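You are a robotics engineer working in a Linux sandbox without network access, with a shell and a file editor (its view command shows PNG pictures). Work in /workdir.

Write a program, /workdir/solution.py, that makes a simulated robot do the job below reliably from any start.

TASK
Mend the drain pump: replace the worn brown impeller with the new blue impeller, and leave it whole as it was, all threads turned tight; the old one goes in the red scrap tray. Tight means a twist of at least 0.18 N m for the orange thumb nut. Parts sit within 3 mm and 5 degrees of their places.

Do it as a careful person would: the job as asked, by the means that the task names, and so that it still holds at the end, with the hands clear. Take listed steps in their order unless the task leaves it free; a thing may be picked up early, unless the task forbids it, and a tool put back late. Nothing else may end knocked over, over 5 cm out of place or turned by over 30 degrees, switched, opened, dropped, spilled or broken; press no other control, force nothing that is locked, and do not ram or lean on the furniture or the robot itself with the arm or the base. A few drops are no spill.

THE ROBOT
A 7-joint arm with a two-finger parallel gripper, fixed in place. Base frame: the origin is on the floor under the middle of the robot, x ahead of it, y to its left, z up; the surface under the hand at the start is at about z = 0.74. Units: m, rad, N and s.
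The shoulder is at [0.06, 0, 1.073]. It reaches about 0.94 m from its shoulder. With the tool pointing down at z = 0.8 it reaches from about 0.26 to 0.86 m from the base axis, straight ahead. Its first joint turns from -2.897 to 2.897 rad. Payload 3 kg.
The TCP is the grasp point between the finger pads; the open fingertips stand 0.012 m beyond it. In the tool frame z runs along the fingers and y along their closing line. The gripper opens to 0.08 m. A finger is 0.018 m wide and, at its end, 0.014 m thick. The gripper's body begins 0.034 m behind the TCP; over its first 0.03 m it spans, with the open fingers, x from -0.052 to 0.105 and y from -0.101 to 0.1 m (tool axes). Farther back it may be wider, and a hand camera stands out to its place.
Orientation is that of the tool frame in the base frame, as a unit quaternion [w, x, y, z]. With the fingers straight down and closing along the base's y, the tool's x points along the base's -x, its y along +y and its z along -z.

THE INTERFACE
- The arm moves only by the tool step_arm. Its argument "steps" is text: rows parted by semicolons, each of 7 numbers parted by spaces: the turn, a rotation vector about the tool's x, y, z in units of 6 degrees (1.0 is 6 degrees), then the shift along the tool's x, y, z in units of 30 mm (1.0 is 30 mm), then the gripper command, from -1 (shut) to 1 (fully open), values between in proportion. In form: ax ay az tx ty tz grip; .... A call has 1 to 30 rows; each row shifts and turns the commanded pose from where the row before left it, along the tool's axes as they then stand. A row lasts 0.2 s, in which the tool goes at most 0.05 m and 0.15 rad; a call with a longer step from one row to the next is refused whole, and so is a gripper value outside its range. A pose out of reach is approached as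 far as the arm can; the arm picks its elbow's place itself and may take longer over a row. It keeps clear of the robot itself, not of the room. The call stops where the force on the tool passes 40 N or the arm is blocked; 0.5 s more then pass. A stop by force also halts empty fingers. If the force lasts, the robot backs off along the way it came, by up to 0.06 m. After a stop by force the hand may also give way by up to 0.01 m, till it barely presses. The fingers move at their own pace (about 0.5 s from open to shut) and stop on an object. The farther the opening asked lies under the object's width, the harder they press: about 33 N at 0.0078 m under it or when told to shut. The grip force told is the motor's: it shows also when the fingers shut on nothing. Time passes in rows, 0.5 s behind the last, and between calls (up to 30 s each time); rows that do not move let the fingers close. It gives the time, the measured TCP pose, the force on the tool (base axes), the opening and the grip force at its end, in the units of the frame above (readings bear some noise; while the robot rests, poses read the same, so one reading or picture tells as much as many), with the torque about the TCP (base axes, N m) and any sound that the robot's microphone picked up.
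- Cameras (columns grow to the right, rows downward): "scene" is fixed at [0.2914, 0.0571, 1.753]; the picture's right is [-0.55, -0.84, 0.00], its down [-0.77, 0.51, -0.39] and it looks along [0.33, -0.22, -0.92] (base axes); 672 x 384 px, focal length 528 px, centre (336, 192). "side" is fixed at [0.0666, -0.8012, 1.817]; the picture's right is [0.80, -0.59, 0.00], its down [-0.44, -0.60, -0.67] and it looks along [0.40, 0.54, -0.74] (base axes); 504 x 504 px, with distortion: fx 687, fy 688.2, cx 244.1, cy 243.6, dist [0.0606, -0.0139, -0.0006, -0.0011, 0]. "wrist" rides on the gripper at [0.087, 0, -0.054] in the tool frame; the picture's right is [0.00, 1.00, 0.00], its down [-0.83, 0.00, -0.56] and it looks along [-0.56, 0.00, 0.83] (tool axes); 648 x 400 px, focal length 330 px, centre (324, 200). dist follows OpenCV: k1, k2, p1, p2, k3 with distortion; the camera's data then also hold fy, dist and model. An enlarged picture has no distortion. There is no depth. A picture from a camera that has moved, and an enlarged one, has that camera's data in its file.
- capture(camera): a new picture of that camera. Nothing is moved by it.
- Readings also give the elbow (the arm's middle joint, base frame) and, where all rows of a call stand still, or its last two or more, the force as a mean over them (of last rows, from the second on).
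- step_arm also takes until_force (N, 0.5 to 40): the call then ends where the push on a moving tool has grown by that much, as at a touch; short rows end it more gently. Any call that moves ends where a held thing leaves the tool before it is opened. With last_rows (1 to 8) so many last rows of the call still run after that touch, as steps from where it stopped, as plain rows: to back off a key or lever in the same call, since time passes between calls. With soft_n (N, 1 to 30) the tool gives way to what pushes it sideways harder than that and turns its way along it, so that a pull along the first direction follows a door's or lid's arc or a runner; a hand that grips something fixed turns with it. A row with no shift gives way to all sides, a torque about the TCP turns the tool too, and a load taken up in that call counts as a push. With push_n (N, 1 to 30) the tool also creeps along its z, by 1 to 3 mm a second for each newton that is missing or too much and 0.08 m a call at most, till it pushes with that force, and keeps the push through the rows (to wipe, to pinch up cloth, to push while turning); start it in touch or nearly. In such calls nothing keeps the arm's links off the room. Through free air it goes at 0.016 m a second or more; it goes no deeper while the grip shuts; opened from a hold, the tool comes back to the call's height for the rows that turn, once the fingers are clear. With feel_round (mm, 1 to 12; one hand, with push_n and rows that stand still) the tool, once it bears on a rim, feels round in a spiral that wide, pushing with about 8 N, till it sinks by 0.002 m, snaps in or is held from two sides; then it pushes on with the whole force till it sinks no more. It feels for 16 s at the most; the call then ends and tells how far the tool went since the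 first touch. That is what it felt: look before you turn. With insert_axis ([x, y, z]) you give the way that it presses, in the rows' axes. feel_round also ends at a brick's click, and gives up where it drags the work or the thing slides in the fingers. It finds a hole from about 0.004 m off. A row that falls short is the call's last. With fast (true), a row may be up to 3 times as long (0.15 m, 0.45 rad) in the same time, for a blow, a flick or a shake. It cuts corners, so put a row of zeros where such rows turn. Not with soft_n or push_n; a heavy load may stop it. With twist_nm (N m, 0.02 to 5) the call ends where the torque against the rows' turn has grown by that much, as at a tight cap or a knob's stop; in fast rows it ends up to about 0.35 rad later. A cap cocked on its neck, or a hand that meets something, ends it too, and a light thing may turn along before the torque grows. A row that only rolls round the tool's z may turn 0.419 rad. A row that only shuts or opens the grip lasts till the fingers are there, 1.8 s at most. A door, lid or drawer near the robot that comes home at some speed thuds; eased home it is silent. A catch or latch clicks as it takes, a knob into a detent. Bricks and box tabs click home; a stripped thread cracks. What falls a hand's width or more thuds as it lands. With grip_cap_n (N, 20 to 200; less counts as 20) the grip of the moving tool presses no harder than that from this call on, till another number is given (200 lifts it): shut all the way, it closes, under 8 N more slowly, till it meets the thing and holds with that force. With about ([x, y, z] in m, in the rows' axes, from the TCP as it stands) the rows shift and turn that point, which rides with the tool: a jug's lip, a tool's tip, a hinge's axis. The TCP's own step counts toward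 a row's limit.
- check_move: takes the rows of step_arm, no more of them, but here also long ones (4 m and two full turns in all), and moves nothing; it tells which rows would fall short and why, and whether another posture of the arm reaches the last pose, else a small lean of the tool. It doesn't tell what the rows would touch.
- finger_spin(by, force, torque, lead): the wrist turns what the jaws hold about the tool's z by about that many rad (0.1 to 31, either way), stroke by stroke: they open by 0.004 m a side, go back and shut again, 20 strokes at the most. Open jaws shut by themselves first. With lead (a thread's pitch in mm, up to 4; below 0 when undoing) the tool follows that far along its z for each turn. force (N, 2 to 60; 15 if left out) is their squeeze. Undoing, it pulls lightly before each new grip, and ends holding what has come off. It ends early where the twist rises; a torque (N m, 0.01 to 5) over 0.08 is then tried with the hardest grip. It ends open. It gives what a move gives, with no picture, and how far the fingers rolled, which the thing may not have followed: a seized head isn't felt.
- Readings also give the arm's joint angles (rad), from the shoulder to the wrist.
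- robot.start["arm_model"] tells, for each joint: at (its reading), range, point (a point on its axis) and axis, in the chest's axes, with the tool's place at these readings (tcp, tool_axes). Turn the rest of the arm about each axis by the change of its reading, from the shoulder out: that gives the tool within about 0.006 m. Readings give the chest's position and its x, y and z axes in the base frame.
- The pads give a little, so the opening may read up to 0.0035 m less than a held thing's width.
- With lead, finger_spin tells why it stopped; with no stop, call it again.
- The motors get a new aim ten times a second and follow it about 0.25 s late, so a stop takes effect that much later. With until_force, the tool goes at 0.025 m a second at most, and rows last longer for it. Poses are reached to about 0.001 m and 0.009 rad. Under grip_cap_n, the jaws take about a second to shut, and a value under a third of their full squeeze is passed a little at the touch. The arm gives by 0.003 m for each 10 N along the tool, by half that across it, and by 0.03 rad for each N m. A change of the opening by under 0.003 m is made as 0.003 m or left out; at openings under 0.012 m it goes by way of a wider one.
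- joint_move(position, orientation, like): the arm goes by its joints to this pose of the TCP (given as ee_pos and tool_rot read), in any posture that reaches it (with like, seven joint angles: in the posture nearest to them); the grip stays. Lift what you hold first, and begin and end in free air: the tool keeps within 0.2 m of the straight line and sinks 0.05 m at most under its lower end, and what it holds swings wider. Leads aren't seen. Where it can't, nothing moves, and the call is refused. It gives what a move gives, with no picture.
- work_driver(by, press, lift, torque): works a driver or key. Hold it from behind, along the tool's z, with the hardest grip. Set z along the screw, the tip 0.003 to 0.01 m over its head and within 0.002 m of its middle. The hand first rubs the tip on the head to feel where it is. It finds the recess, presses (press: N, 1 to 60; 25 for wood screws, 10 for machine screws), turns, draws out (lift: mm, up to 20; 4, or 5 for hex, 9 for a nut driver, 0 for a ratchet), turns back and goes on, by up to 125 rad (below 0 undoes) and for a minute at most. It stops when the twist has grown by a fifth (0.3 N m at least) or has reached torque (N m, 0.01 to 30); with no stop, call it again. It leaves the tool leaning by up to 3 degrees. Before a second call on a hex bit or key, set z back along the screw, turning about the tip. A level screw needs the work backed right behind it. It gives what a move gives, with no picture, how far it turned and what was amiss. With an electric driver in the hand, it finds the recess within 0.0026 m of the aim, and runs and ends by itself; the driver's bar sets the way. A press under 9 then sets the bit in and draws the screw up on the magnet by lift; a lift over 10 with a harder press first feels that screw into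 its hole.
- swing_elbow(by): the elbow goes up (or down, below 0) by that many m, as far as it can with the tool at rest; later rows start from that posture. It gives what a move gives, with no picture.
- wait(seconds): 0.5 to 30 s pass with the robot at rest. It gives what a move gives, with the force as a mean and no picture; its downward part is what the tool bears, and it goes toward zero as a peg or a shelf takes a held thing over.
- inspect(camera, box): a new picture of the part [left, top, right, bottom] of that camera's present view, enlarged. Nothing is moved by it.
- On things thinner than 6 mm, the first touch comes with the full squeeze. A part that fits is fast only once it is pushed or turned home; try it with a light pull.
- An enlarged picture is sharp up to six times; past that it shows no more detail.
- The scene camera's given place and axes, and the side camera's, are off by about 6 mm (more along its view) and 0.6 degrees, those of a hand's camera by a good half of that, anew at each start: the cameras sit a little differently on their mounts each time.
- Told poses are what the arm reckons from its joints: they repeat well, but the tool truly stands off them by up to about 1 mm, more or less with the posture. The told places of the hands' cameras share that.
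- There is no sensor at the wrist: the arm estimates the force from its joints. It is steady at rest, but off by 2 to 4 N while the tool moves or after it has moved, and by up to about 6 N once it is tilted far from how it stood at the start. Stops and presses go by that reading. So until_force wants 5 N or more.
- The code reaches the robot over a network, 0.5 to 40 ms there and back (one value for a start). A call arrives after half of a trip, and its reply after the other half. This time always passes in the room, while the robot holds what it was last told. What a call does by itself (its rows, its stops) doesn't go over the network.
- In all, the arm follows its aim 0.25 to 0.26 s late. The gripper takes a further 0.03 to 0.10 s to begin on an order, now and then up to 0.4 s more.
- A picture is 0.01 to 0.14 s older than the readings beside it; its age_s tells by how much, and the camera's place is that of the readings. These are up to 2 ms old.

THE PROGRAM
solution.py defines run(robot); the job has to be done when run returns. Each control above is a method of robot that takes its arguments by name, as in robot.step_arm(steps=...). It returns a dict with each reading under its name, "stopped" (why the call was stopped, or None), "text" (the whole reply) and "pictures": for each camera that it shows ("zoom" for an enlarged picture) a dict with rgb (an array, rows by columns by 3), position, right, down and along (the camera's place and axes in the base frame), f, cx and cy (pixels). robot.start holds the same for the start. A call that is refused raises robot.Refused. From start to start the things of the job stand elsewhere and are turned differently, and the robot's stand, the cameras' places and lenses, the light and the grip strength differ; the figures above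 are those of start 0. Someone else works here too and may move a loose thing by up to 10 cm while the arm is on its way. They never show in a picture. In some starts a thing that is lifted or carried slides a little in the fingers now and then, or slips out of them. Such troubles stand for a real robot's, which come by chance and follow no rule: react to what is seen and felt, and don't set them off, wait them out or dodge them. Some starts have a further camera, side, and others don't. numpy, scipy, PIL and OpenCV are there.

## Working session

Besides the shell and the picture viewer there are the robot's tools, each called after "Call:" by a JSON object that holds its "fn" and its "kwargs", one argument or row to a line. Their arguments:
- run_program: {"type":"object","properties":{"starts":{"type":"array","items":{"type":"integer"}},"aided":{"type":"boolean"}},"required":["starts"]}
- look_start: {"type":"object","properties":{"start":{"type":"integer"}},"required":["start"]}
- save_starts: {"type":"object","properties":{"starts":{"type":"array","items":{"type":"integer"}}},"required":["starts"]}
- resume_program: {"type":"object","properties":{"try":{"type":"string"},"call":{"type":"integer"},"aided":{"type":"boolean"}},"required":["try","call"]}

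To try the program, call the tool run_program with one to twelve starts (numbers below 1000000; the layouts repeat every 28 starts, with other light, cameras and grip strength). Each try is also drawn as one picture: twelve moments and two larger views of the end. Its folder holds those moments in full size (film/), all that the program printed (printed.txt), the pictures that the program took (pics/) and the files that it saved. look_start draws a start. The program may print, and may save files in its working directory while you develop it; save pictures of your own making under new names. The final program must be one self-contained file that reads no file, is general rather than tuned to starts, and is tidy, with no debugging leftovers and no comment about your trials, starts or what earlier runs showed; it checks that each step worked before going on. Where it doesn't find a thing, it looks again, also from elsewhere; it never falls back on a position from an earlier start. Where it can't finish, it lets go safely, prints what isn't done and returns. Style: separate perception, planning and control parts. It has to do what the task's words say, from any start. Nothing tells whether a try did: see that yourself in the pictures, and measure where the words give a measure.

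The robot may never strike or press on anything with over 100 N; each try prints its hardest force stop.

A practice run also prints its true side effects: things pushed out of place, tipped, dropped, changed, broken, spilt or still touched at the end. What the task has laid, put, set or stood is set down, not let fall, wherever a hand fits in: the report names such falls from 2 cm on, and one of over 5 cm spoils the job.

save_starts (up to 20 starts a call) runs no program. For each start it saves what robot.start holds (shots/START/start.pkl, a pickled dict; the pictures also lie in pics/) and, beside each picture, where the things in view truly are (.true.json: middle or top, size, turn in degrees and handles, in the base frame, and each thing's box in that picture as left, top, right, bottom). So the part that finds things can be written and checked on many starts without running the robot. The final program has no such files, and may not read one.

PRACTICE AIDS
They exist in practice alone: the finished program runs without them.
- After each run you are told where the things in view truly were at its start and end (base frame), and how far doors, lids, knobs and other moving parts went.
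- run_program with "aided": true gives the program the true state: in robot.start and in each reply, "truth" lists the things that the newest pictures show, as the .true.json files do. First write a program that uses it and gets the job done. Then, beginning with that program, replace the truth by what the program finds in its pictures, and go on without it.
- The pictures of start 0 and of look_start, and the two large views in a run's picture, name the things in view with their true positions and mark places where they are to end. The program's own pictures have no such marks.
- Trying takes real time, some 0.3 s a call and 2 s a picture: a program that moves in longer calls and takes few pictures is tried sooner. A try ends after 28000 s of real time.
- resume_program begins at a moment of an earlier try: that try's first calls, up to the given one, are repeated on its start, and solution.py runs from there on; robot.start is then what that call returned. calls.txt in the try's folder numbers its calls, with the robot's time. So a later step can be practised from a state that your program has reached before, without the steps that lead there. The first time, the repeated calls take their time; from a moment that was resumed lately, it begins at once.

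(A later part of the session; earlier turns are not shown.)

```bash
cd /workdir && cat src/c_perception.py
```

```text
# =============================================================================
# Perception
# =============================================================================

# Colours are measured against the table's wood, which takes out the camera's cast: ranges of
# hue (degrees) and saturation in the plane of log(red / green) and log(blue / green), and of
# log brightness.
COLOURS = {
    "wood": ((-180, 180), (0, 0.075), (-1.2, 0.7)),
    "orange": ((-70, -16), (0.33, 3), (-2.8, 0.8)),
    "red": ((-20, 22), (0.38, 3), (-2.4, 0.5)),
    "blue": ((103, 152), (0.45, 3), (-3, 0)),
    "grey": ((102, 145), (0.1, 0.38), (-2.3, -0.22)),
    "black": ((-180, 180), (0, 0.35), (-5, -1.2)),
    "brown": ((-75, -25), (0.12, 0.5), (-2.8, -0.4)),
}
USUAL_WOOD = np.array([0.11, -0.21, 4.6])


class Fit(NamedTuple):
    frame: np.ndarray
    edges: float        # share of the model's visible edges that the picture shows
    colour: float       # share of its visible surface that has the right colour

    @property
    def good(self):
        return self.edges > 0.58 and self.score > 1.0

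    @property
    def score(self):
        return self.edges + self.colour


class View:
    """A picture with its camera."""

    def __init__(self, picture, correction=np.eye(4), wood=USUAL_WOOD):
        axes = np.stack([picture["right"], picture["down"], picture["along"]], 1)
        self.told = pose(picture["position"], Rotation.from_matrix(axes).as_matrix())
        self.frame = self.told @ correction
        self.focal = picture["f"]
        self.centre = np.array([picture["cx"], picture["cy"]]) - 0.5
        self.rgb = np.asarray(picture["rgb"], np.float32)
        self.size = np.array(self.rgb.shape[1::-1])
        self.wood = wood
        self.hand, self.gap, self.fingers = None, None, []

    def add_hand(self, hand, gap):
        self.hand, self.gap, self.fingers = hand, gap, moved(finger_solids(gap), hand)

    @property
    def eye(self):
        return origin(self.frame)

    @cached_property
    def tone(self):
        return cv2.GaussianBlur(np.log(self.rgb + 15), (0, 0), 0.8)

    @cached_property
    def hues(self):
        red, green, blue = cv2.split(np.log(cv2.GaussianBlur(self.rgb, (0, 0), 1.0) + 4))
        return np.dstack([red - green, blue - green, (red + green + blue) / 3])

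    def mask(self, colour):
        red, blue, light = cv2.split(self.hues - self.wood)
        measures = np.degrees(np.arctan2(blue, red)), np.hypot(red, blue), light
        return np.all([(low <= value) & (value <= high)
                       for value, (low, high) in zip(measures, COLOURS[colour])], 0)

    def project(self, points):
        local = apply(inverse(self.frame), points)
        return local[..., :2] / np.maximum(local[..., 2:], 1e-3) * self.focal + self.centre

    def ground(self, pixel, height):
        sight = self.frame[:3, :3] @ np.r_[(np.asarray(pixel) - self.centre) / self.focal, 1]
        return self.eye + sight * (height - self.eye[2]) / min(sight[2], -0.05)

    def scale(self, point):
        """Pixels to a metre at the point."""
        return self.focal / np.linalg.norm(point - self.eye)

    def inside(self, pixels, margin=3):
        return np.all((pixels > margin) & (pixels < self.size - 1 - margin), -1)

    def sees(self, points, blockers):
        return self.inside(self.project(points)) & ~hidden_by(blockers + self.fingers, points, self.eye)

    def sample(self, image, pixels):
        index = np.rint(pixels).astype(int)
        return image[np.clip(index[..., 1], 0, self.size[1] - 1), np.clip(index[..., 0], 0, self.size[0] - 1)]


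def outline(view, solids, blockers, spacing):
    """Visible edge points of the solids, with the edges' normals in the picture."""
    pieces = [(apply(solid.place, points), along @ solid.place[:3, :3].T) for solid in solids
              for points, along in solid.edges(apply(inverse(solid.place), view.eye), spacing)]
    points, along = (np.concatenate(column) for column in zip(*pieces))
    seen = view.sees(points, solids + blockers)
    points, along = points[seen], along[seen]
    tangents = unit(view.project(points + 1e-4 * along) - view.project(points))
    return points, tangents[:, ::-1] * [1, -1]


def patches(view, solids, blockers, spacing):
    """Visible surface points of the solids, by colour."""
    for colour in sorted({solid.colour for solid in solids if solid.colour}):
        points = surface_of([solid for solid in solids if solid.colour == colour], spacing)
        yield colour, points[view.sees(points, solids + blockers)]


def colour_share(view, solids, blockers):
    hits = [view.sample(view.mask(colour), view.project(points))
            for colour, points in patches(view, solids, blockers, 3 * MM)]
    hits = np.concatenate(hits)
    return float(hits.mean()) if len(hits) >= 10 else 1.0


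def match_edges(view, solids, blockers, reach):
    """Seek each edge point across its edge.

    Returns the points, the way each has to move, how far, and how clear the edge is.
    """
    points, normals = outline(view, solids, blockers, 1.5 * MM)
    if len(points) < 20:
        return points[:0], points[:0], np.zeros(0), np.zeros(0)
    pixels = view.project(points)
    span = max(2.0, reach * view.scale(points.mean(0)))
    steps = np.arange(-np.ceil(span) - 1, np.ceil(span) + 1.1, 0.5)
    profiles = 0
    for aside in (-1.5, 0, 1.5):
        start = pixels + aside * normals[:, ::-1] * [1, -1]
        spots = (start[:, None] + normals[:, None] * steps[:, None]).astype(np.float32)
        profiles += cv2.remap(view.tone, spots, None, cv2.INTER_CUBIC, borderMode=cv2.BORDER_REPLICATE) / 3
    slopes = np.linalg.norm(profiles[:, 2:] - profiles[:, :-2], axis=2)
    before, here, after, steps = slopes[:, :-2], slopes[:, 1:-1], slopes[:, 2:], steps[2:-2]
    peaks = (here >= after) & (here > before)
    best = np.argmax(peaks * np.sqrt(here) * np.exp(-0.85 * (steps / span) ** 2), 1)
    before, here, after = (values[np.arange(len(best)), best] for values in (before, here, after))
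    offsets = steps[best] + 0.25 * np.clip((before - after) / (before - 2 * here + after - 1e-9), -2, 2)
    clarity = np.clip((here - 0.012) / 0.06, 0, 1) * peaks.any(1)
    depth = (points - view.eye) @ view.frame[:3, 2]
    ways = np.c_[normals, -np.sum(normals * (pixels - view.centre), 1) / view.focal] @ view.frame[:3, :3].T
    return points, ways, offsets * depth / view.focal, clarity


def robust_step(jacobian, misses, clarity, reach, so_far):
    """One Gauss-Newton step for unknowns that are scaled to a unit prior."""
    step = np.zeros(len(so_far))
    for width in (0.7, 0.4, 0.3):
        weights = clarity / (1 + ((misses - jacobian @ step) / (width * reach)) ** 2) / MM ** 2
        normal = jacobian.T @ (jacobian * weights[:, None]) + np.eye(len(step))
        step = np.linalg.solve(normal, jacobian.T @ (weights * misses) - so_far)
    return step


def freedom(shift, rotation=(0, 0, 0), axes=np.eye(3)):
    """How far a frame may be off along and about three axes: one twist in each row."""
    return np.kron(np.eye(2), axes.T) * np.r_[shift, rotation][:, None]


def twisted(frame, twist):
    return shifted(turned(frame, twist[3:], origin(frame)), twist[:3])


ON_TABLE = freedom((0.01, 0.01, 0), (0, 0, 0.2))
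REACHES = np.array([3, 2, 1.4, 1, 0.8, 0.7]) * MM


def judge(view, model, frame, blockers):
    solids = moved(model, frame)
    _, _, misses, clarity = match_edges(view, solids, blockers, REACHES[-1])
    near = np.abs(misses) < max(0.55 * MM, 0.9 / view.scale(origin(frame)))
    edges = float(np.mean(near & (clarity > 0.15))) if len(misses) else 0.0
    return Fit(frame, edges, colour_share(view, solids, blockers))


def refine(view, model, frame, free, blockers=(), reaches=REACHES):
    """Move the model within its freedom until its edges lie on those of the picture."""
    blockers, start, state = list(blockers), frame, np.zeros(len(free))
    for reach in reaches:
        points, ways, misses, clarity = match_edges(view, moved(model, frame), blockers, reach)
        jacobian = np.c_[ways, np.cross(points - origin(frame), ways)] @ free.T
        state += robust_step(jacobian, misses, clarity, reach, state)
        frame = twisted(start, state @ free)
    return judge(view, model, frame, blockers)


def scan(view, model, frames, shifts, blockers=()):
    """The best of the frames, each tried at all the shifts, by blurred edges and by colour."""
    blockers = list(blockers)
    blur = max(0.8, 1.2 * MM * view.scale(origin(frames[0])))
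    smooth = cv2.GaussianBlur(view.tone, (0, 0), blur)
    slopes = np.stack([cv2.Sobel(smooth, cv2.CV_32F, *order, ksize=1) for order in ((1, 0), (0, 1))], -1)
    tensor = np.einsum("...ci,...cj->...ij", slopes, slopes) * (1.25 * blur) ** 2
    masks = {solid.colour: view.mask(solid.colour) for solid in model if solid.colour}
    best, best_score = frames[0], -np.inf
    for frame in frames:
        solids = moved(model, frame)
        points, normals = outline(view, solids, blockers, 4 * MM)
        if len(points) < 8:
            continue
        there = view.sample(tensor, view.project(points + shifts[:, None]))
        across = np.einsum("pi,spij,pj->sp", normals, there, normals)
        along = there[..., 0, 0] + there[..., 1, 1] - across
        contrast = np.sqrt(np.maximum(across - along, 0))
        scores = 2 * np.mean(contrast / (contrast + 0.2), 1)
        for colour, points in patches(view, solids, blockers, 5 * MM):
            if len(points):
                scores += view.sample(masks[colour], view.project(points + shifts[:, None])).mean(1) / len(masks)
        if scores.max() > best_score:
            best, best_score = shifted(frame, shifts[np.argmax(scores)]), scores.max()
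    return best


def level_shifts(span, step=2.5 * MM):
    return lattice(spread(-span, span, step), spread(-span, span, step), [0.0])


def spins(frame, symmetry, step=0.1):
    """The frame turned about its own axis to each angle that looks different."""
    if not symmetry:
        return [frame]
    return [frame @ spin(yaw) for yaw in spread(-np.pi / symmetry, np.pi / symmetry, step)]


def blobs(view, colour, height, least, most):
    """Middles of the patches of a colour whose area, lying at that height, is in a range."""
    mask = cv2.morphologyEx(view.mask(colour).astype(np.uint8), cv2.MORPH_OPEN, np.ones((2, 2), np.uint8))
    _, _, stats, middles = cv2.connectedComponentsWithStats(mask)
    points = []
    for area, middle in zip(stats[1:, cv2.CC_STAT_AREA], middles[1:]):
        point = view.ground(middle, height)
        depth = (point - view.eye) @ view.frame[:3, 2]
        area *= depth ** 3 / view.focal ** 2 / np.linalg.norm(point - view.eye)
        if least < area < most and depth < 1.5:
            points.append(point)
    return points


def best_of(fits):
    return max(fits, key=lambda fit: fit.score, default=None)


def spot_pump(view, model, nuts):
    """The pump anywhere in a picture, sought from the colour of its nuts, or else of its coil."""
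    if nuts:
        colour, anchor = "orange", origin(nuts[0].seat) + 0.012 * UP
    else:
        colour, anchor = "red", np.array([0, -0.045, 0.036])
    fits = []
    for point in blobs(view, colour, TABLE + anchor[2], 1.5e-4, 2.5e-3)[:12]:
        frames = [pose(point) @ spin(yaw) @ pose(-anchor) for yaw in spread(-np.pi, np.pi, 0.1)]
        first = refine(view, model, scan(view, model, frames, level_shifts(5 * MM)), ON_TABLE)
        fits += [first] + [refine(view, model, first.frame @ spin(yaw), ON_TABLE) for yaw in np.radians([120, 240])]
        if best_of(fits).edges > 0.8:
            break
    return best_of(fit for fit in fits if fit.good)


def track(view, model, frame, span, blockers=(), symmetry=0):
    """A model that stands near a known pose."""
    fit = refine(view, model, frame, ON_TABLE, blockers)
    if fit.edges < 0.8:
        start = scan(view, model, spins(frame, symmetry), level_shifts(span), blockers)
        fit = best_of([fit, refine(view, model, start, ON_TABLE, blockers)])
    return fit


def on_support(view, part, frame, span, blockers):
    """A part that stands near a known pose: on the table, in a tray or on the pump's plate."""
    fit = track(view, part.solids, frame, span, blockers, part.symmetry)
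    if not fit.good:
        return fit
    loose = refine(view, part.solids, fit.frame, freedom((0.01, 0.01, 0.006), (0, 0, 0.2)), blockers).frame
    height = min(TABLE + SUPPORTS, key=lambda height: abs(height - loose[2, 3]) + 0.3 * abs(height - frame[2, 3]))
    start = pose(view.ground(view.project(origin(loose)), height), loose[:3, :3])
    return refine(view, part.solids, start, ON_TABLE, blockers, REACHES[2:])


def on_seat(view, part, seat, blockers):
    """A part that is on the axis of its seat, but may stand higher or askew."""
    shifts = lattice([0.0], [0.0], spread(0, 0.01, 2 * MM))
    start = scan(view, part.solids, spins(seat, part.symmetry), shifts, blockers)
    free = freedom((0.0004, 0.0004, 0.003), (0.02, 0.02, 0.1))
    return best_of(refine(view, part.solids, frame, free, blockers) for frame in (seat, start))


def in_fingers(view, model, frame, hand):
    """A held model, which may have slid along the pads or swung between them."""
    axes = hand[:3, :3]
    free = freedom((0.002, 0.0005, 0.003), (0.015, 0.05, 0.03), axes)
    fit = refine(view, model, frame, free)
    if fit.edges < 0.8:
        shifts = lattice(spread(-0.008, 0.008, 2 * MM), [0.0], spread(-0.004, 0.012, 2 * MM)) @ axes.T
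        frames = [turned(frame, angle * axes[:, 1], origin(hand)) for angle in spread(-0.45, 0.45, 0.15)]
        fit = best_of([fit, refine(view, model, scan(view, model, frames, shifts), free)])
    return fit


def calibrate(views, model, frame):
    """The error in the hand camera's told place, and the pose of a model, from several views of it."""
    free = freedom((0.01, 0.01, 0.0003), (0, 0, 0.2))
    mount = freedom((0.004, 0.004, 0.005), (0.008, 0.008, 0.008))
    start, state, correction = frame, np.zeros(12), np.eye(4)
    for reach in np.array([6, 5, 4, 3, 2, 1.4, 1, 0.8, 0.7, 0.7]) * MM:
        rows = []
        for view in views:
            points, ways, misses, clarity = match_edges(view, moved(model, frame), [], reach)
            axes = view.frame[:3, :3]
            rows.append((np.c_[np.c_[ways, np.cross(points - origin(frame), ways)] @ free.T,
                               -np.c_[ways @ axes, np.cross(points - view.eye, ways) @ axes] @ mount.T],
                         misses, clarity))
        state += robust_step(*(np.concatenate(column) for column in zip(*rows)), reach, state)
        frame, correction = twisted(start, state[:6] @ free), twisted(np.eye(4), state[6:] @ mount)
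        for view in views:
            view.frame = view.told @ correction
    return correction, frame


def wood_colour(view, middle):
    """The colour of the table round a point on it."""
    points = np.array([middle + radius * ray(angle) for radius in (0.12, 0.14, 0.16)
                       for angle in spread(0, 2 * np.pi, 0.05)])
    pixels = view.project(points[view.sees(points, [])])
    return np.median(view.sample(view.hues, pixels), 0)


def bare_table(view):
    """Where the picture shows the table's top. The floor has a like hue, but is darker and beyond an edge."""
    sharp = ndimage.binary_dilation(np.linalg.norm(np.gradient(view.tone.mean(2)), axis=0) > 0.055)
    labels, count = ndimage.label(view.mask("wood") & ~sharp)
    regions = np.arange(count + 1)
    light = ndimage.mean(view.hues[..., 2], labels, regions) - view.wood[2]
    table = (regions > 0) & (np.bincount(labels.ravel()) > 1500) & (light > -0.45)
    return ndimage.binary_closing(table[labels], iterations=2)


def ground_share(view, place, radius, colour, blockers):
    """How much of what can be seen of a level disc has the colour."""
    offsets = level_shifts(radius, 3 * MM)
    points = place + offsets[np.linalg.norm(offsets, axis=1) <= radius]
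    points = points[view.sees(points, blockers)]
    return float(view.sample(view.mask(colour), view.project(points)).mean()) if len(points) else 1.0


def scrap_tray(view):
    """The frame of the red tray's floor, with x along its length, if the picture shows all of it."""
    _, labels, stats, middles = cv2.connectedComponentsWithStats(view.mask("red").astype(np.uint8))
    for label in 1 + np.argsort(-stats[1:, cv2.CC_STAT_AREA])[:4]:
        hull = cv2.convexHull(cv2.findNonZero((labels == label).astype(np.uint8)))[:, 0]
        covered = cv2.fillConvexPoly(np.zeros(labels.shape, np.uint8), hull, 1) > 0
        plan = view.ground(middles[label], TABLE) + level_shifts(0.13, 1.5 * MM)
        for height in (0, TRAY_HEIGHT):
            plan = plan[view.sample(covered, view.project(plan + height * UP))]
        if len(plan) < 100 or not view.inside(hull, 1).all():
            continue
        middle, sides, angle = cv2.minAreaRect(plan[:, :2].astype(np.float32))
        if 0.1 < min(sides) < 0.13 and 0.12 < max(sides) < 0.15:
            yaw = np.radians(angle) + (np.pi / 2 if sides[1] > sides[0] else 0)
            return pose(at_height(middle, TABLE + TRAY_FLOOR)) @ spin(yaw)
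    return None


def see_pump(work, view):
    """Bring the pump's pose up to date. The cover and the ring have play, so they only guide the fit."""
    blockers = work.load_solids(view.hand) + work.loose_solids()
    fit = track(view, work.pump_model(), work.pump, 0.01, blockers)
    if fit.edges < 0.58:
        return False
    blockers += moved(work.fitted_solids((COVER, RING, WORN, SPARE)), fit.frame)
    work.pump = refine(view, PUMP_BODY + work.fitted_solids((NUT,)), fit.frame, ON_TABLE, blockers, REACHES[2:]).frame
    return True


def see_seated(work, view, item):
    """Whether an item stands straight over its seat; if so, its height is noted."""
    seat = work.seat(item)
    fit = on_seat(view, item.part, seat, work.surroundings(item))
    if not fit.good or flat_distance(origin(fit.frame), origin(seat)) > 2 * MM or tilt_of(fit.frame) > 0.06:
        return False
    item.fitted, item.height = True, fit.frame[2, 3] - seat[2, 3]
    item.frame = pose(origin(fit.frame)) @ spin(bearing(fit.frame[:3, 0]))
    return True


def see_between_fingers(work, view, item):
    """Place a fitted item more finely from close by, keeping the height that was seen from above."""
    free = freedom((0.001, 0.001, 0.0001), (0, 0, 0.05))
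    fit = refine(view, item.part.solids, item.frame, free, work.surroundings(item), REACHES[1:])
    if fit.good:
        item.frame = fit.frame
    return fit.good


def see_loose(work, view, item, span):
    fit = on_support(view, item.part, item.frame, span, work.surroundings(item))
    if fit.good:
        item.frame = fit.frame
    return fit.good


def see_load(work, view):
    """Bring the held item's place in the fingers up to date."""
    item = work.held
    solids = item.part.solids
    if item.part.give:
        squash = np.diag([1, min(1, view.gap / item.part.width), 1, 1])
        solids = moved(solids, inverse(item.grip) @ squash @ item.grip)
    fit = in_fingers(view, solids, view.hand @ item.grip, view.hand)
    if fit.good:
        item.grip = inverse(view.hand) @ fit.frame
    return fit.good


def candidates(work, view, item, near):
    """Patches of an item's colour and size that are not its twins, the nearest first."""
    part = item.part
    area = np.pi * part.radius ** 2
    twins = [origin(work.seat(other) if other.fitted else other.frame) + 0.01 * UP for other in work.items
             if other.part is part and other is not item and (other.fitted or other.frame is not None)]
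    points = [point for point in blobs(view, part.colour, TABLE + 0.4 * part.height, 0.12 * area, 3 * area)
              if all(flat_distance(view.ground(view.project(point), twin[2]), twin) > 0.012 for twin in twins)]
    return sorted(points, key=lambda point: flat_distance(point, near))[:6]
```

```bash
cd /workdir && cat src/d_planning.py src/e_control.py
```

```text
# =============================================================================
# Planning
# =============================================================================

SHOULDER = np.array([0.06, 0.0, 1.073])
CRUISE = TABLE + PUMP_TOP + 0.05    # at this height of the TCP, the hand and its load pass over the pump
LOOKOUT = TABLE + 0.34              # and at this height over all else on the table
MIDDLE_YAW = np.pi / 4              # hand's yaw against the arm's heading with the last joint at its middle
YAW_ROOM = 2.4


def heading(point):
    return bearing(point - SHOULDER)


def wrist_turn(hand):
    """How far the last joint is from its middle at this pose."""
    return wrap(yaw_of(hand) - heading(origin(hand)) - MIDDLE_YAW)


def overreach(hand):
    """By how much the wrist would be farther from the shoulder than the arm is long."""
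    along, out = hand[:3, 2], ray(heading(origin(hand)))
    wrist = origin(hand) - 0.207 * along - 0.088 * unit(out - (out @ along) * along)
    return np.linalg.norm(wrist - SHOULDER) - 0.705


def within_reach(hand):
    for _ in range(3):
        hand = shifted(hand, -max(0, overreach(hand)) * ray(heading(origin(hand))))
    return hand


def outward_lean(point, angle):
    return angle * np.cross(ray(heading(point)), UP)


def raised_to(hand, height):
    return pose(at_height(origin(hand), height), hand[:3, :3])


def facing(point, turn_by=0.0, height=LOOKOUT):
    """A pose from which the hand camera has the point in the clear upper part of its picture."""
    yaw = heading(point) + turn_by
    back = 0.42 * (height + 0.054 - point[2]) - 0.087
    return within_reach(hand_pose(at_height(point - back * ray(yaw), height), yaw))


def lookouts(point):
    """Poses from which to search round a point: from several sides, then farther afield."""
    radius = np.clip(flat_distance(point, SHOULDER), 0.42, 0.7)
    for aside, turns in ((0, (0, -1.4, 1.5, 3.0)), (0.45, (0, 1.5)), (-0.45, (0, -1.4)), (-0.9, (0,)), (0.9, (0,))):
        middle = at_height(SHOULDER + radius * ray(heading(point) + aside), TABLE)
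        for turn_by in turns:
            yield facing(middle, turn_by)


def calibration_poses(pump):
    """Views of the pump from all sides, heights and both halves of the picture."""
    middle = origin(pump)
    for turn_by, aside, rise in ((-1.3, 0, 0), (0, 0.07, 0.01), (0, -0.07, 0.01), (1.1, 0, 0.07), (2.5, 0, 0)):
        yaw = heading(middle) + turn_by
        yield within_reach(hand_pose(at_height(middle + aside * ray(yaw + np.pi / 2), CRUISE + rise), yaw))


def yaw_between_studs(pump):
    """The handiest yaw at which the camera looks, and the fingers go down, between two studs."""
    return min(bearing(pump[:3, 0]) + STUD_ANGLES, key=lambda yaw: abs(wrap(yaw - heading(origin(pump)) - 0.3)))


def yaw_facing_in(pump, stud):
    """The yaw at which the camera sees a stud with the pump behind it, or the nearest that the wrist allows."""
    natural = heading(stud) + MIDDLE_YAW
    return natural + np.clip(wrap(bearing(origin(pump) - stud) - natural), -YAW_ROOM + 0.2, YAW_ROOM - 0.2)


def yaw_for_turning(pump, stud):
    """The yaw at the middle of a stroke on a nut, at which both fingers are farthest from the cover's pipe."""
    natural = heading(stud) + MIDDLE_YAW
    return natural + wrap(bearing(origin(pump) - stud) - natural, np.pi)


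def sits_well(item):
    """Whether a held item is straight and deep enough in the fingers to be fitted."""
    point, axis = apply(item.grip, item.part.grip * UP), item.grip[:3, 2]
    return np.hypot(*axis[:2]) < 0.05 and abs(point[0]) < 0.003 and -0.003 < point[2] < 0.005


def hand_over_seat(seat, item, yaw, height):
    """The pose at which a held item is over its seat, with its foot at a height above the table."""
    if item.part is COVER:
        yaw += wrap(bearing(seat[:3, 0]) - bearing((hand_pose(origin(seat), yaw) @ item.grip)[:3, 0]), 2 * np.pi / 3)
    hand = hand_pose(origin(seat), yaw)
    return shifted(hand, at_height(origin(seat), TABLE + height) - origin(hand @ item.grip))


def grips_of(item):
    """Poses of the hand on an upright loose part, leant outward only as far as the reach needs."""
    point = apply(item.frame, item.part.grip * UP)
    yaws = bearing(item.frame[:3, 0]) + (STUD_ANGLES if item.part is COVER else spread(0, 2 * np.pi, 0.2))
    for angle in spread(0, 0.5, 0.1):
        hands = [hand_pose(point, yaw, outward_lean(point, angle)) for yaw in yaws]
        if overreach(hands[0]) < 0:
            return hands
    return []


def settings_of(item, place):
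    """Poses of a held part on a level place, leant only as far as the reach needs."""
    for angle in spread(0, 0.5, 0.05):
        lifted = pose(place + item.part.radius * np.sin(angle) * UP, turn(outward_lean(place, angle)))
        hands = [lifted @ spin(yaw) @ inverse(item.grip) for yaw in spread(0, 2 * np.pi, 0.2)]
        hands = [hand for hand in hands if overreach(hand) < 0]
        if len(hands) > 8:
            return hands
    return []


def place_in_tray(tray):
    """The tray's middle, or a place nearer the robot, with room for the fingers, if the tray is far off."""
    room = TRAY_INSIDE / 2 - 0.04
    places = apply(tray, lattice(spread(-room[0], room[0], 0.004), spread(-room[1], room[1], 0.004), [0.0]))
    beyond = np.maximum(np.linalg.norm((places - SHOULDER)[:, :2], axis=1) - 0.76, 0)
    return places[np.argmin(3 * beyond + np.linalg.norm(places - origin(tray), axis=1))]


class Bench:
    """A map of the table round the pump, for choosing places and keeping the hand clear."""

    CELL, HALF = 5 * MM, 0.7

    def __init__(self, middle):
        axis = np.arange(-self.HALF, self.HALF, self.CELL)
        self.shape = (len(axis), len(axis))
        self.points = lattice(middle[0] + axis, middle[1] + axis, [TABLE])
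        self.bare = np.zeros(len(self.points), bool)

    def add(self, view):
        pixels = view.project(self.points)
        self.bare |= view.inside(pixels) & view.sample(bare_table(view), pixels)

    def strike_out(self, place, radius):
        self.bare &= np.linalg.norm((self.points - place)[:, :2], axis=1) > radius

    def _cells(self, points):
        index = np.rint((points[:, :2] - self.points[0, :2]) / self.CELL).astype(int)
        return np.ravel_multi_index(index.T, self.shape, mode="clip")

    def _heights(self, obstacles, margins):
        heights = np.full(len(self.points), TABLE)
        points = surface_of(obstacles, 3 * MM)
        np.maximum.at(heights, self._cells(points), points[:, 2])
        return [ndimage.maximum_filter(heights.reshape(self.shape), 2 * cells + 1).ravel() for cells in margins]

    def clearest(self, hands, opening, obstacles):
        """Of these poses, the one that keeps best clear of things known and unknown; None if all would hit."""
        close, wide = self._heights(obstacles, (1, 4))
        shape = surface_of(PALM + finger_solids(opening), 6 * MM)
        far = np.linalg.norm(shape[:, :2], axis=1) > 0.08
        best, best_cost = None, np.inf
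        for hand in hands:
            points = apply(hand, shape)
            cells, height = self._cells(points), points[:, 2]
            if abs(wrist_turn(hand)) > YAW_ROOM or np.any(height < close[cells] + 2 * MM):
                continue
            cost = (np.sum(height < wide[cells] + 2 * MM) + 0.15 * np.sum(far & ~self.bare[cells])
                    + 8 * abs(wrist_turn(hand) + 0.4))
            if cost < best_cost:
                best, best_cost = hand, cost
        return best

    def parking(self, part, pump, others):
        """A bare place near the pump with room for the hand, or None."""
        def distance(point):
            return np.linalg.norm((self.points - point)[:, :2], axis=1)

        room = ndimage.distance_transform_edt(self.bare.reshape(self.shape)).ravel() * self.CELL - part.radius
        from_pump, from_arm = distance(origin(pump)), distance(SHOULDER)
        usable = (room > 0.03) & (from_pump > 0.18) & (from_arm > 0.3) & (from_arm < 0.72)
        for other in others:
            usable &= distance(origin(other.frame)) > part.radius + other.part.radius + 0.045
        cost = from_pump + 2 * np.maximum(0.07 - room, 0) + 0.3 * np.abs(from_arm - 0.48)
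        return self.points[usable][np.argmin(cost[usable])] if usable.any() else None


# =============================================================================
# Control
# =============================================================================

FULL_OPENING = 0.08
STROKE = 2.1        # how far the wrist rolls with one grip on a nut
ROLL_STEP = 0.41


class Setback(Exception):
    """A step did not work."""


class Arm:
    """Moves of the hand. A move that cannot be made, or loses the load, raises a Setback."""

    def __init__(self, robot):
        self.robot, self.reading = robot, robot.start
        self.asked, self.loaded = FULL_OPENING, False
        self.middle_roll = float(np.mean(robot.start["arm_model"]["range"][6]))

    # ---- readings ------------------------------------------------------------

    def call(self, control, **arguments):
        try:
            reply = control(**arguments)
        except self.robot.Refused as refusal:
            raise Setback(f"the robot refused a call: {refusal}") from refusal
        self.reading = {**self.reading, **reply}
        return reply

    @property
    def pose(self):
        w, x, y, z = self.reading["tool_rot"]
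        return pose(self.reading["ee_pos"], Rotation.from_quat([x, y, z, w]).as_matrix())

    @property
    def height(self):
        return self.reading["ee_pos"][2]

    @property
    def gap(self):
        return self.reading["finger_gap"]

    @property
    def holding(self):
        return self.gap > 0.004 and self.reading["grip_force"] > 1

    def miss(self, target):
        """How far the hand is from a pose, as the error of a point 4 cm from the TCP."""
        error = inverse(self.pose) @ target
        return np.linalg.norm(np.r_[origin(error), 0.04 * rotvec_of(error[:3, :3])])

    # ---- rows ----------------------------------------------------------------

    def row(self, rotvec=(0, 0, 0), shift=(0, 0, 0)):
        return np.r_[np.divide(rotvec, np.radians(6)), np.divide(shift, 0.03), 2 * self.asked / FULL_OPENING - 1]

    def jaw_row(self, opening):
        self.asked = min(opening, FULL_OPENING)
        return self.row()

    def roll_rows(self, angle, advance=0.0, step=ROLL_STEP):
        """A roll, clockwise from above, and an advance along the fingers."""
        count = max(1, int(np.ceil(abs(angle) / step)))
        return [self.row(angle / count * UP, advance / count * UP)] * count

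    def path_rows(self, start, target, step):
        """A straight way between two poses, rolling the way round that keeps the last joint in its range."""
        yaw, lean, shift = yaw_of(start), lean_of(start), origin(target) - origin(start)
        roll = self.reading["joint angles"][6] - self.middle_roll
        roll += wrap(heading(origin(target)) - heading(origin(start)))
        swing = roll + wrap(yaw_of(target) - yaw - roll)
        tip = lean_of(target) - lean
        count = max(1, int(np.ceil(max(np.linalg.norm(shift) / step, np.hypot(swing, np.linalg.norm(tip)) / 0.14))))
        way = [hand_pose(origin(start) + share * shift, yaw + share * swing, lean + share * tip)
               for share in np.linspace(0, 1, count + 1)]
        steps = [inverse(before) @ after for before, after in zip(way, way[1:])]
        return [self.row(rotvec_of(step[:3, :3]), origin(step)) for step in steps]

    def send(self, rows, **options):
        """Run rows; returns whether the force or twist that the options name ended them."""
        for first in range(0, len(rows), 30):
            steps = "; ".join(" ".join(f"{value:.4f}" for value in row) for row in rows[first:first + 30])
            reason = self.call(self.robot.step_arm, steps=steps, **options)["stopped"]
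            if self.loaded and not self.holding:
                raise Setback("the load slipped out of the fingers")
            if reason:
                met = "as much as was asked" in reason or "torque grew" in reason
                if not met and "left the tool" not in reason:
                    raise Setback("the hand was blocked")
                return met
        return False

    # ---- moves ---------------------------------------------------------------

    def move(self, target, step=0.04, **options):
        """Go straight to a pose; returns whether a touch ended the move."""
        for _ in range(5):
            if self.send(self.path_rows(self.pose, target, step), **options):
                return True
            if self.miss(target) < 0.005:
                return False
        raise Setback("the hand does not get to its place")

    def settle(self, target):
        """Get exactly to a pose. The joints stick on tiny steps, so each correction comes with a short lift."""
        if self.miss(target) > 0.003:
            self.move(target, step=0.015)
        for _ in range(4):
            error = origin(target) - origin(self.pose)
            if np.hypot(*error[:2]) < 0.3 * MM and self.miss(target) < 0.7 * MM:
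                return
            above = shifted(target, 2 * MM * UP)
            self.send(self.path_rows(self.pose, above, 0.01) + [self.row()] + self.path_rows(above, target, 0.01))

    def rise(self, height=CRUISE):
        if self.height < height - 0.003:
            self.move(within_reach(raised_to(self.pose, height)), step=0.03)

    def lift_elbow(self):
        """Rolls of the wrist make the elbow drift sideways; bring it back over the arm's line."""
        aside = np.cross(ray(heading(origin(self.pose))), np.subtract(self.reading["elbow"], SHOULDER))[2]
        if abs(aside) > 0.08:
            self.call(self.robot.swing_elbow, by=0.3)

    def travel(self, target):
        """Go up, across and down to a pose at or above the cruising height."""
        self.rise(target[2, 3])
        self.lift_elbow()
        if self.height > target[2, 3] + 0.01:
            self.move(within_reach(raised_to(target, self.height)))
        self.move(target)
        self.move(target)

    def hover(self, hand):
        self.travel(within_reach(raised_to(hand, CRUISE)))

    def lower(self, hand, force, slack=0.0):
        """Go gently down to a pose, or past it by the slack; returns how far above it the hand stopped.

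        The force reading is rough, so an early touch counts only if it comes twice at the same height.
        """
        goal = shifted(hand, -slack * UP)
        for _ in range(6):
            if not self.move(goal, step=0.004 if force > 6 else 0.0015, until_force=force):
                break
            first = self.height
            if first < hand[2, 3] + 1.5 * MM:
                break
            self.move(shifted(self.pose, 0.003 * UP))
            if not self.move(goal, step=0.0015, until_force=force) or self.height > first - MM:
                break
        return self.height - hand[2, 3]

    # ---- fingers -------------------------------------------------------------

    def open(self, opening):
        self.loaded = False
        self.send([self.jaw_row(opening)])

    def grasp(self, part):
        self.send([self.jaw_row(part.squeeze)], grip_cap_n=200)
        if not self.holding or not part.width - part.give - 0.004 < self.gap < part.width + 0.004:
            raise Setback(f"the fingers did not close on the {part.name}")
        self.loaded = True

    def roll_back(self, yaw):
        """Rows that let go of a nut and roll the open fingers round it to a yaw."""
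        return [self.jaw_row(NUT.opening)] + self.roll_rows(wrap(yaw_of(self.pose) - yaw))

    def regrip(self, yaw, squeeze, cap=200):
        """Take a new grip on a nut at another yaw."""
        self.send(self.roll_back(yaw) + [self.row(), self.jaw_row(squeeze)], grip_cap_n=cap)
        if abs(self.gap - NUT.width) > 0.004:
            raise Setback("the fingers did not close on the nut")

    def twist_after(self, angle):
        """Roll a little, and read the torque against the roll once the hand is at rest."""
        self.send(self.roll_rows(angle))
        return self.reading["moment"][2]


class Eyes:
    """The hand camera. Its place is reckoned from the hand's, so that both are in exactly the same frame."""

    def __init__(self, robot, arm):
        self.robot, self.arm = robot, arm
        self.whole = View(robot.start["pictures"]["wrist"])
        self.mount = inverse(arm.pose) @ self.whole.told
        self.correction, self.wood = np.eye(4), USUAL_WOOD

    def box_round(self, point, radius):
        self.whole.frame = self.arm.pose @ self.mount @ self.correction
        pixel, half = self.whole.project(point), radius * self.whole.scale(point)
        low, high = np.maximum(pixel - half, 0), np.minimum(pixel + half, self.whole.size)
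        return [int(value) for value in (*low, *high)] if np.all(high - low > 30) else None

    def look(self, point=None, radius=None):
        """A new picture: the whole view, or an enlarged one round a point."""
        box = None if point is None else self.box_round(point, radius)
        if box:
            picture = self.arm.call(self.robot.inspect, camera="wrist", box=box)["pictures"]["zoom"]
        else:
            picture = self.arm.call(self.robot.capture, camera="wrist")["pictures"]["wrist"]
        hand = self.arm.pose
        view = View({**picture, "position": origin(hand @ self.mount)}, self.correction, self.wood)
        view.add_hand(hand, self.arm.gap)
        return view
```

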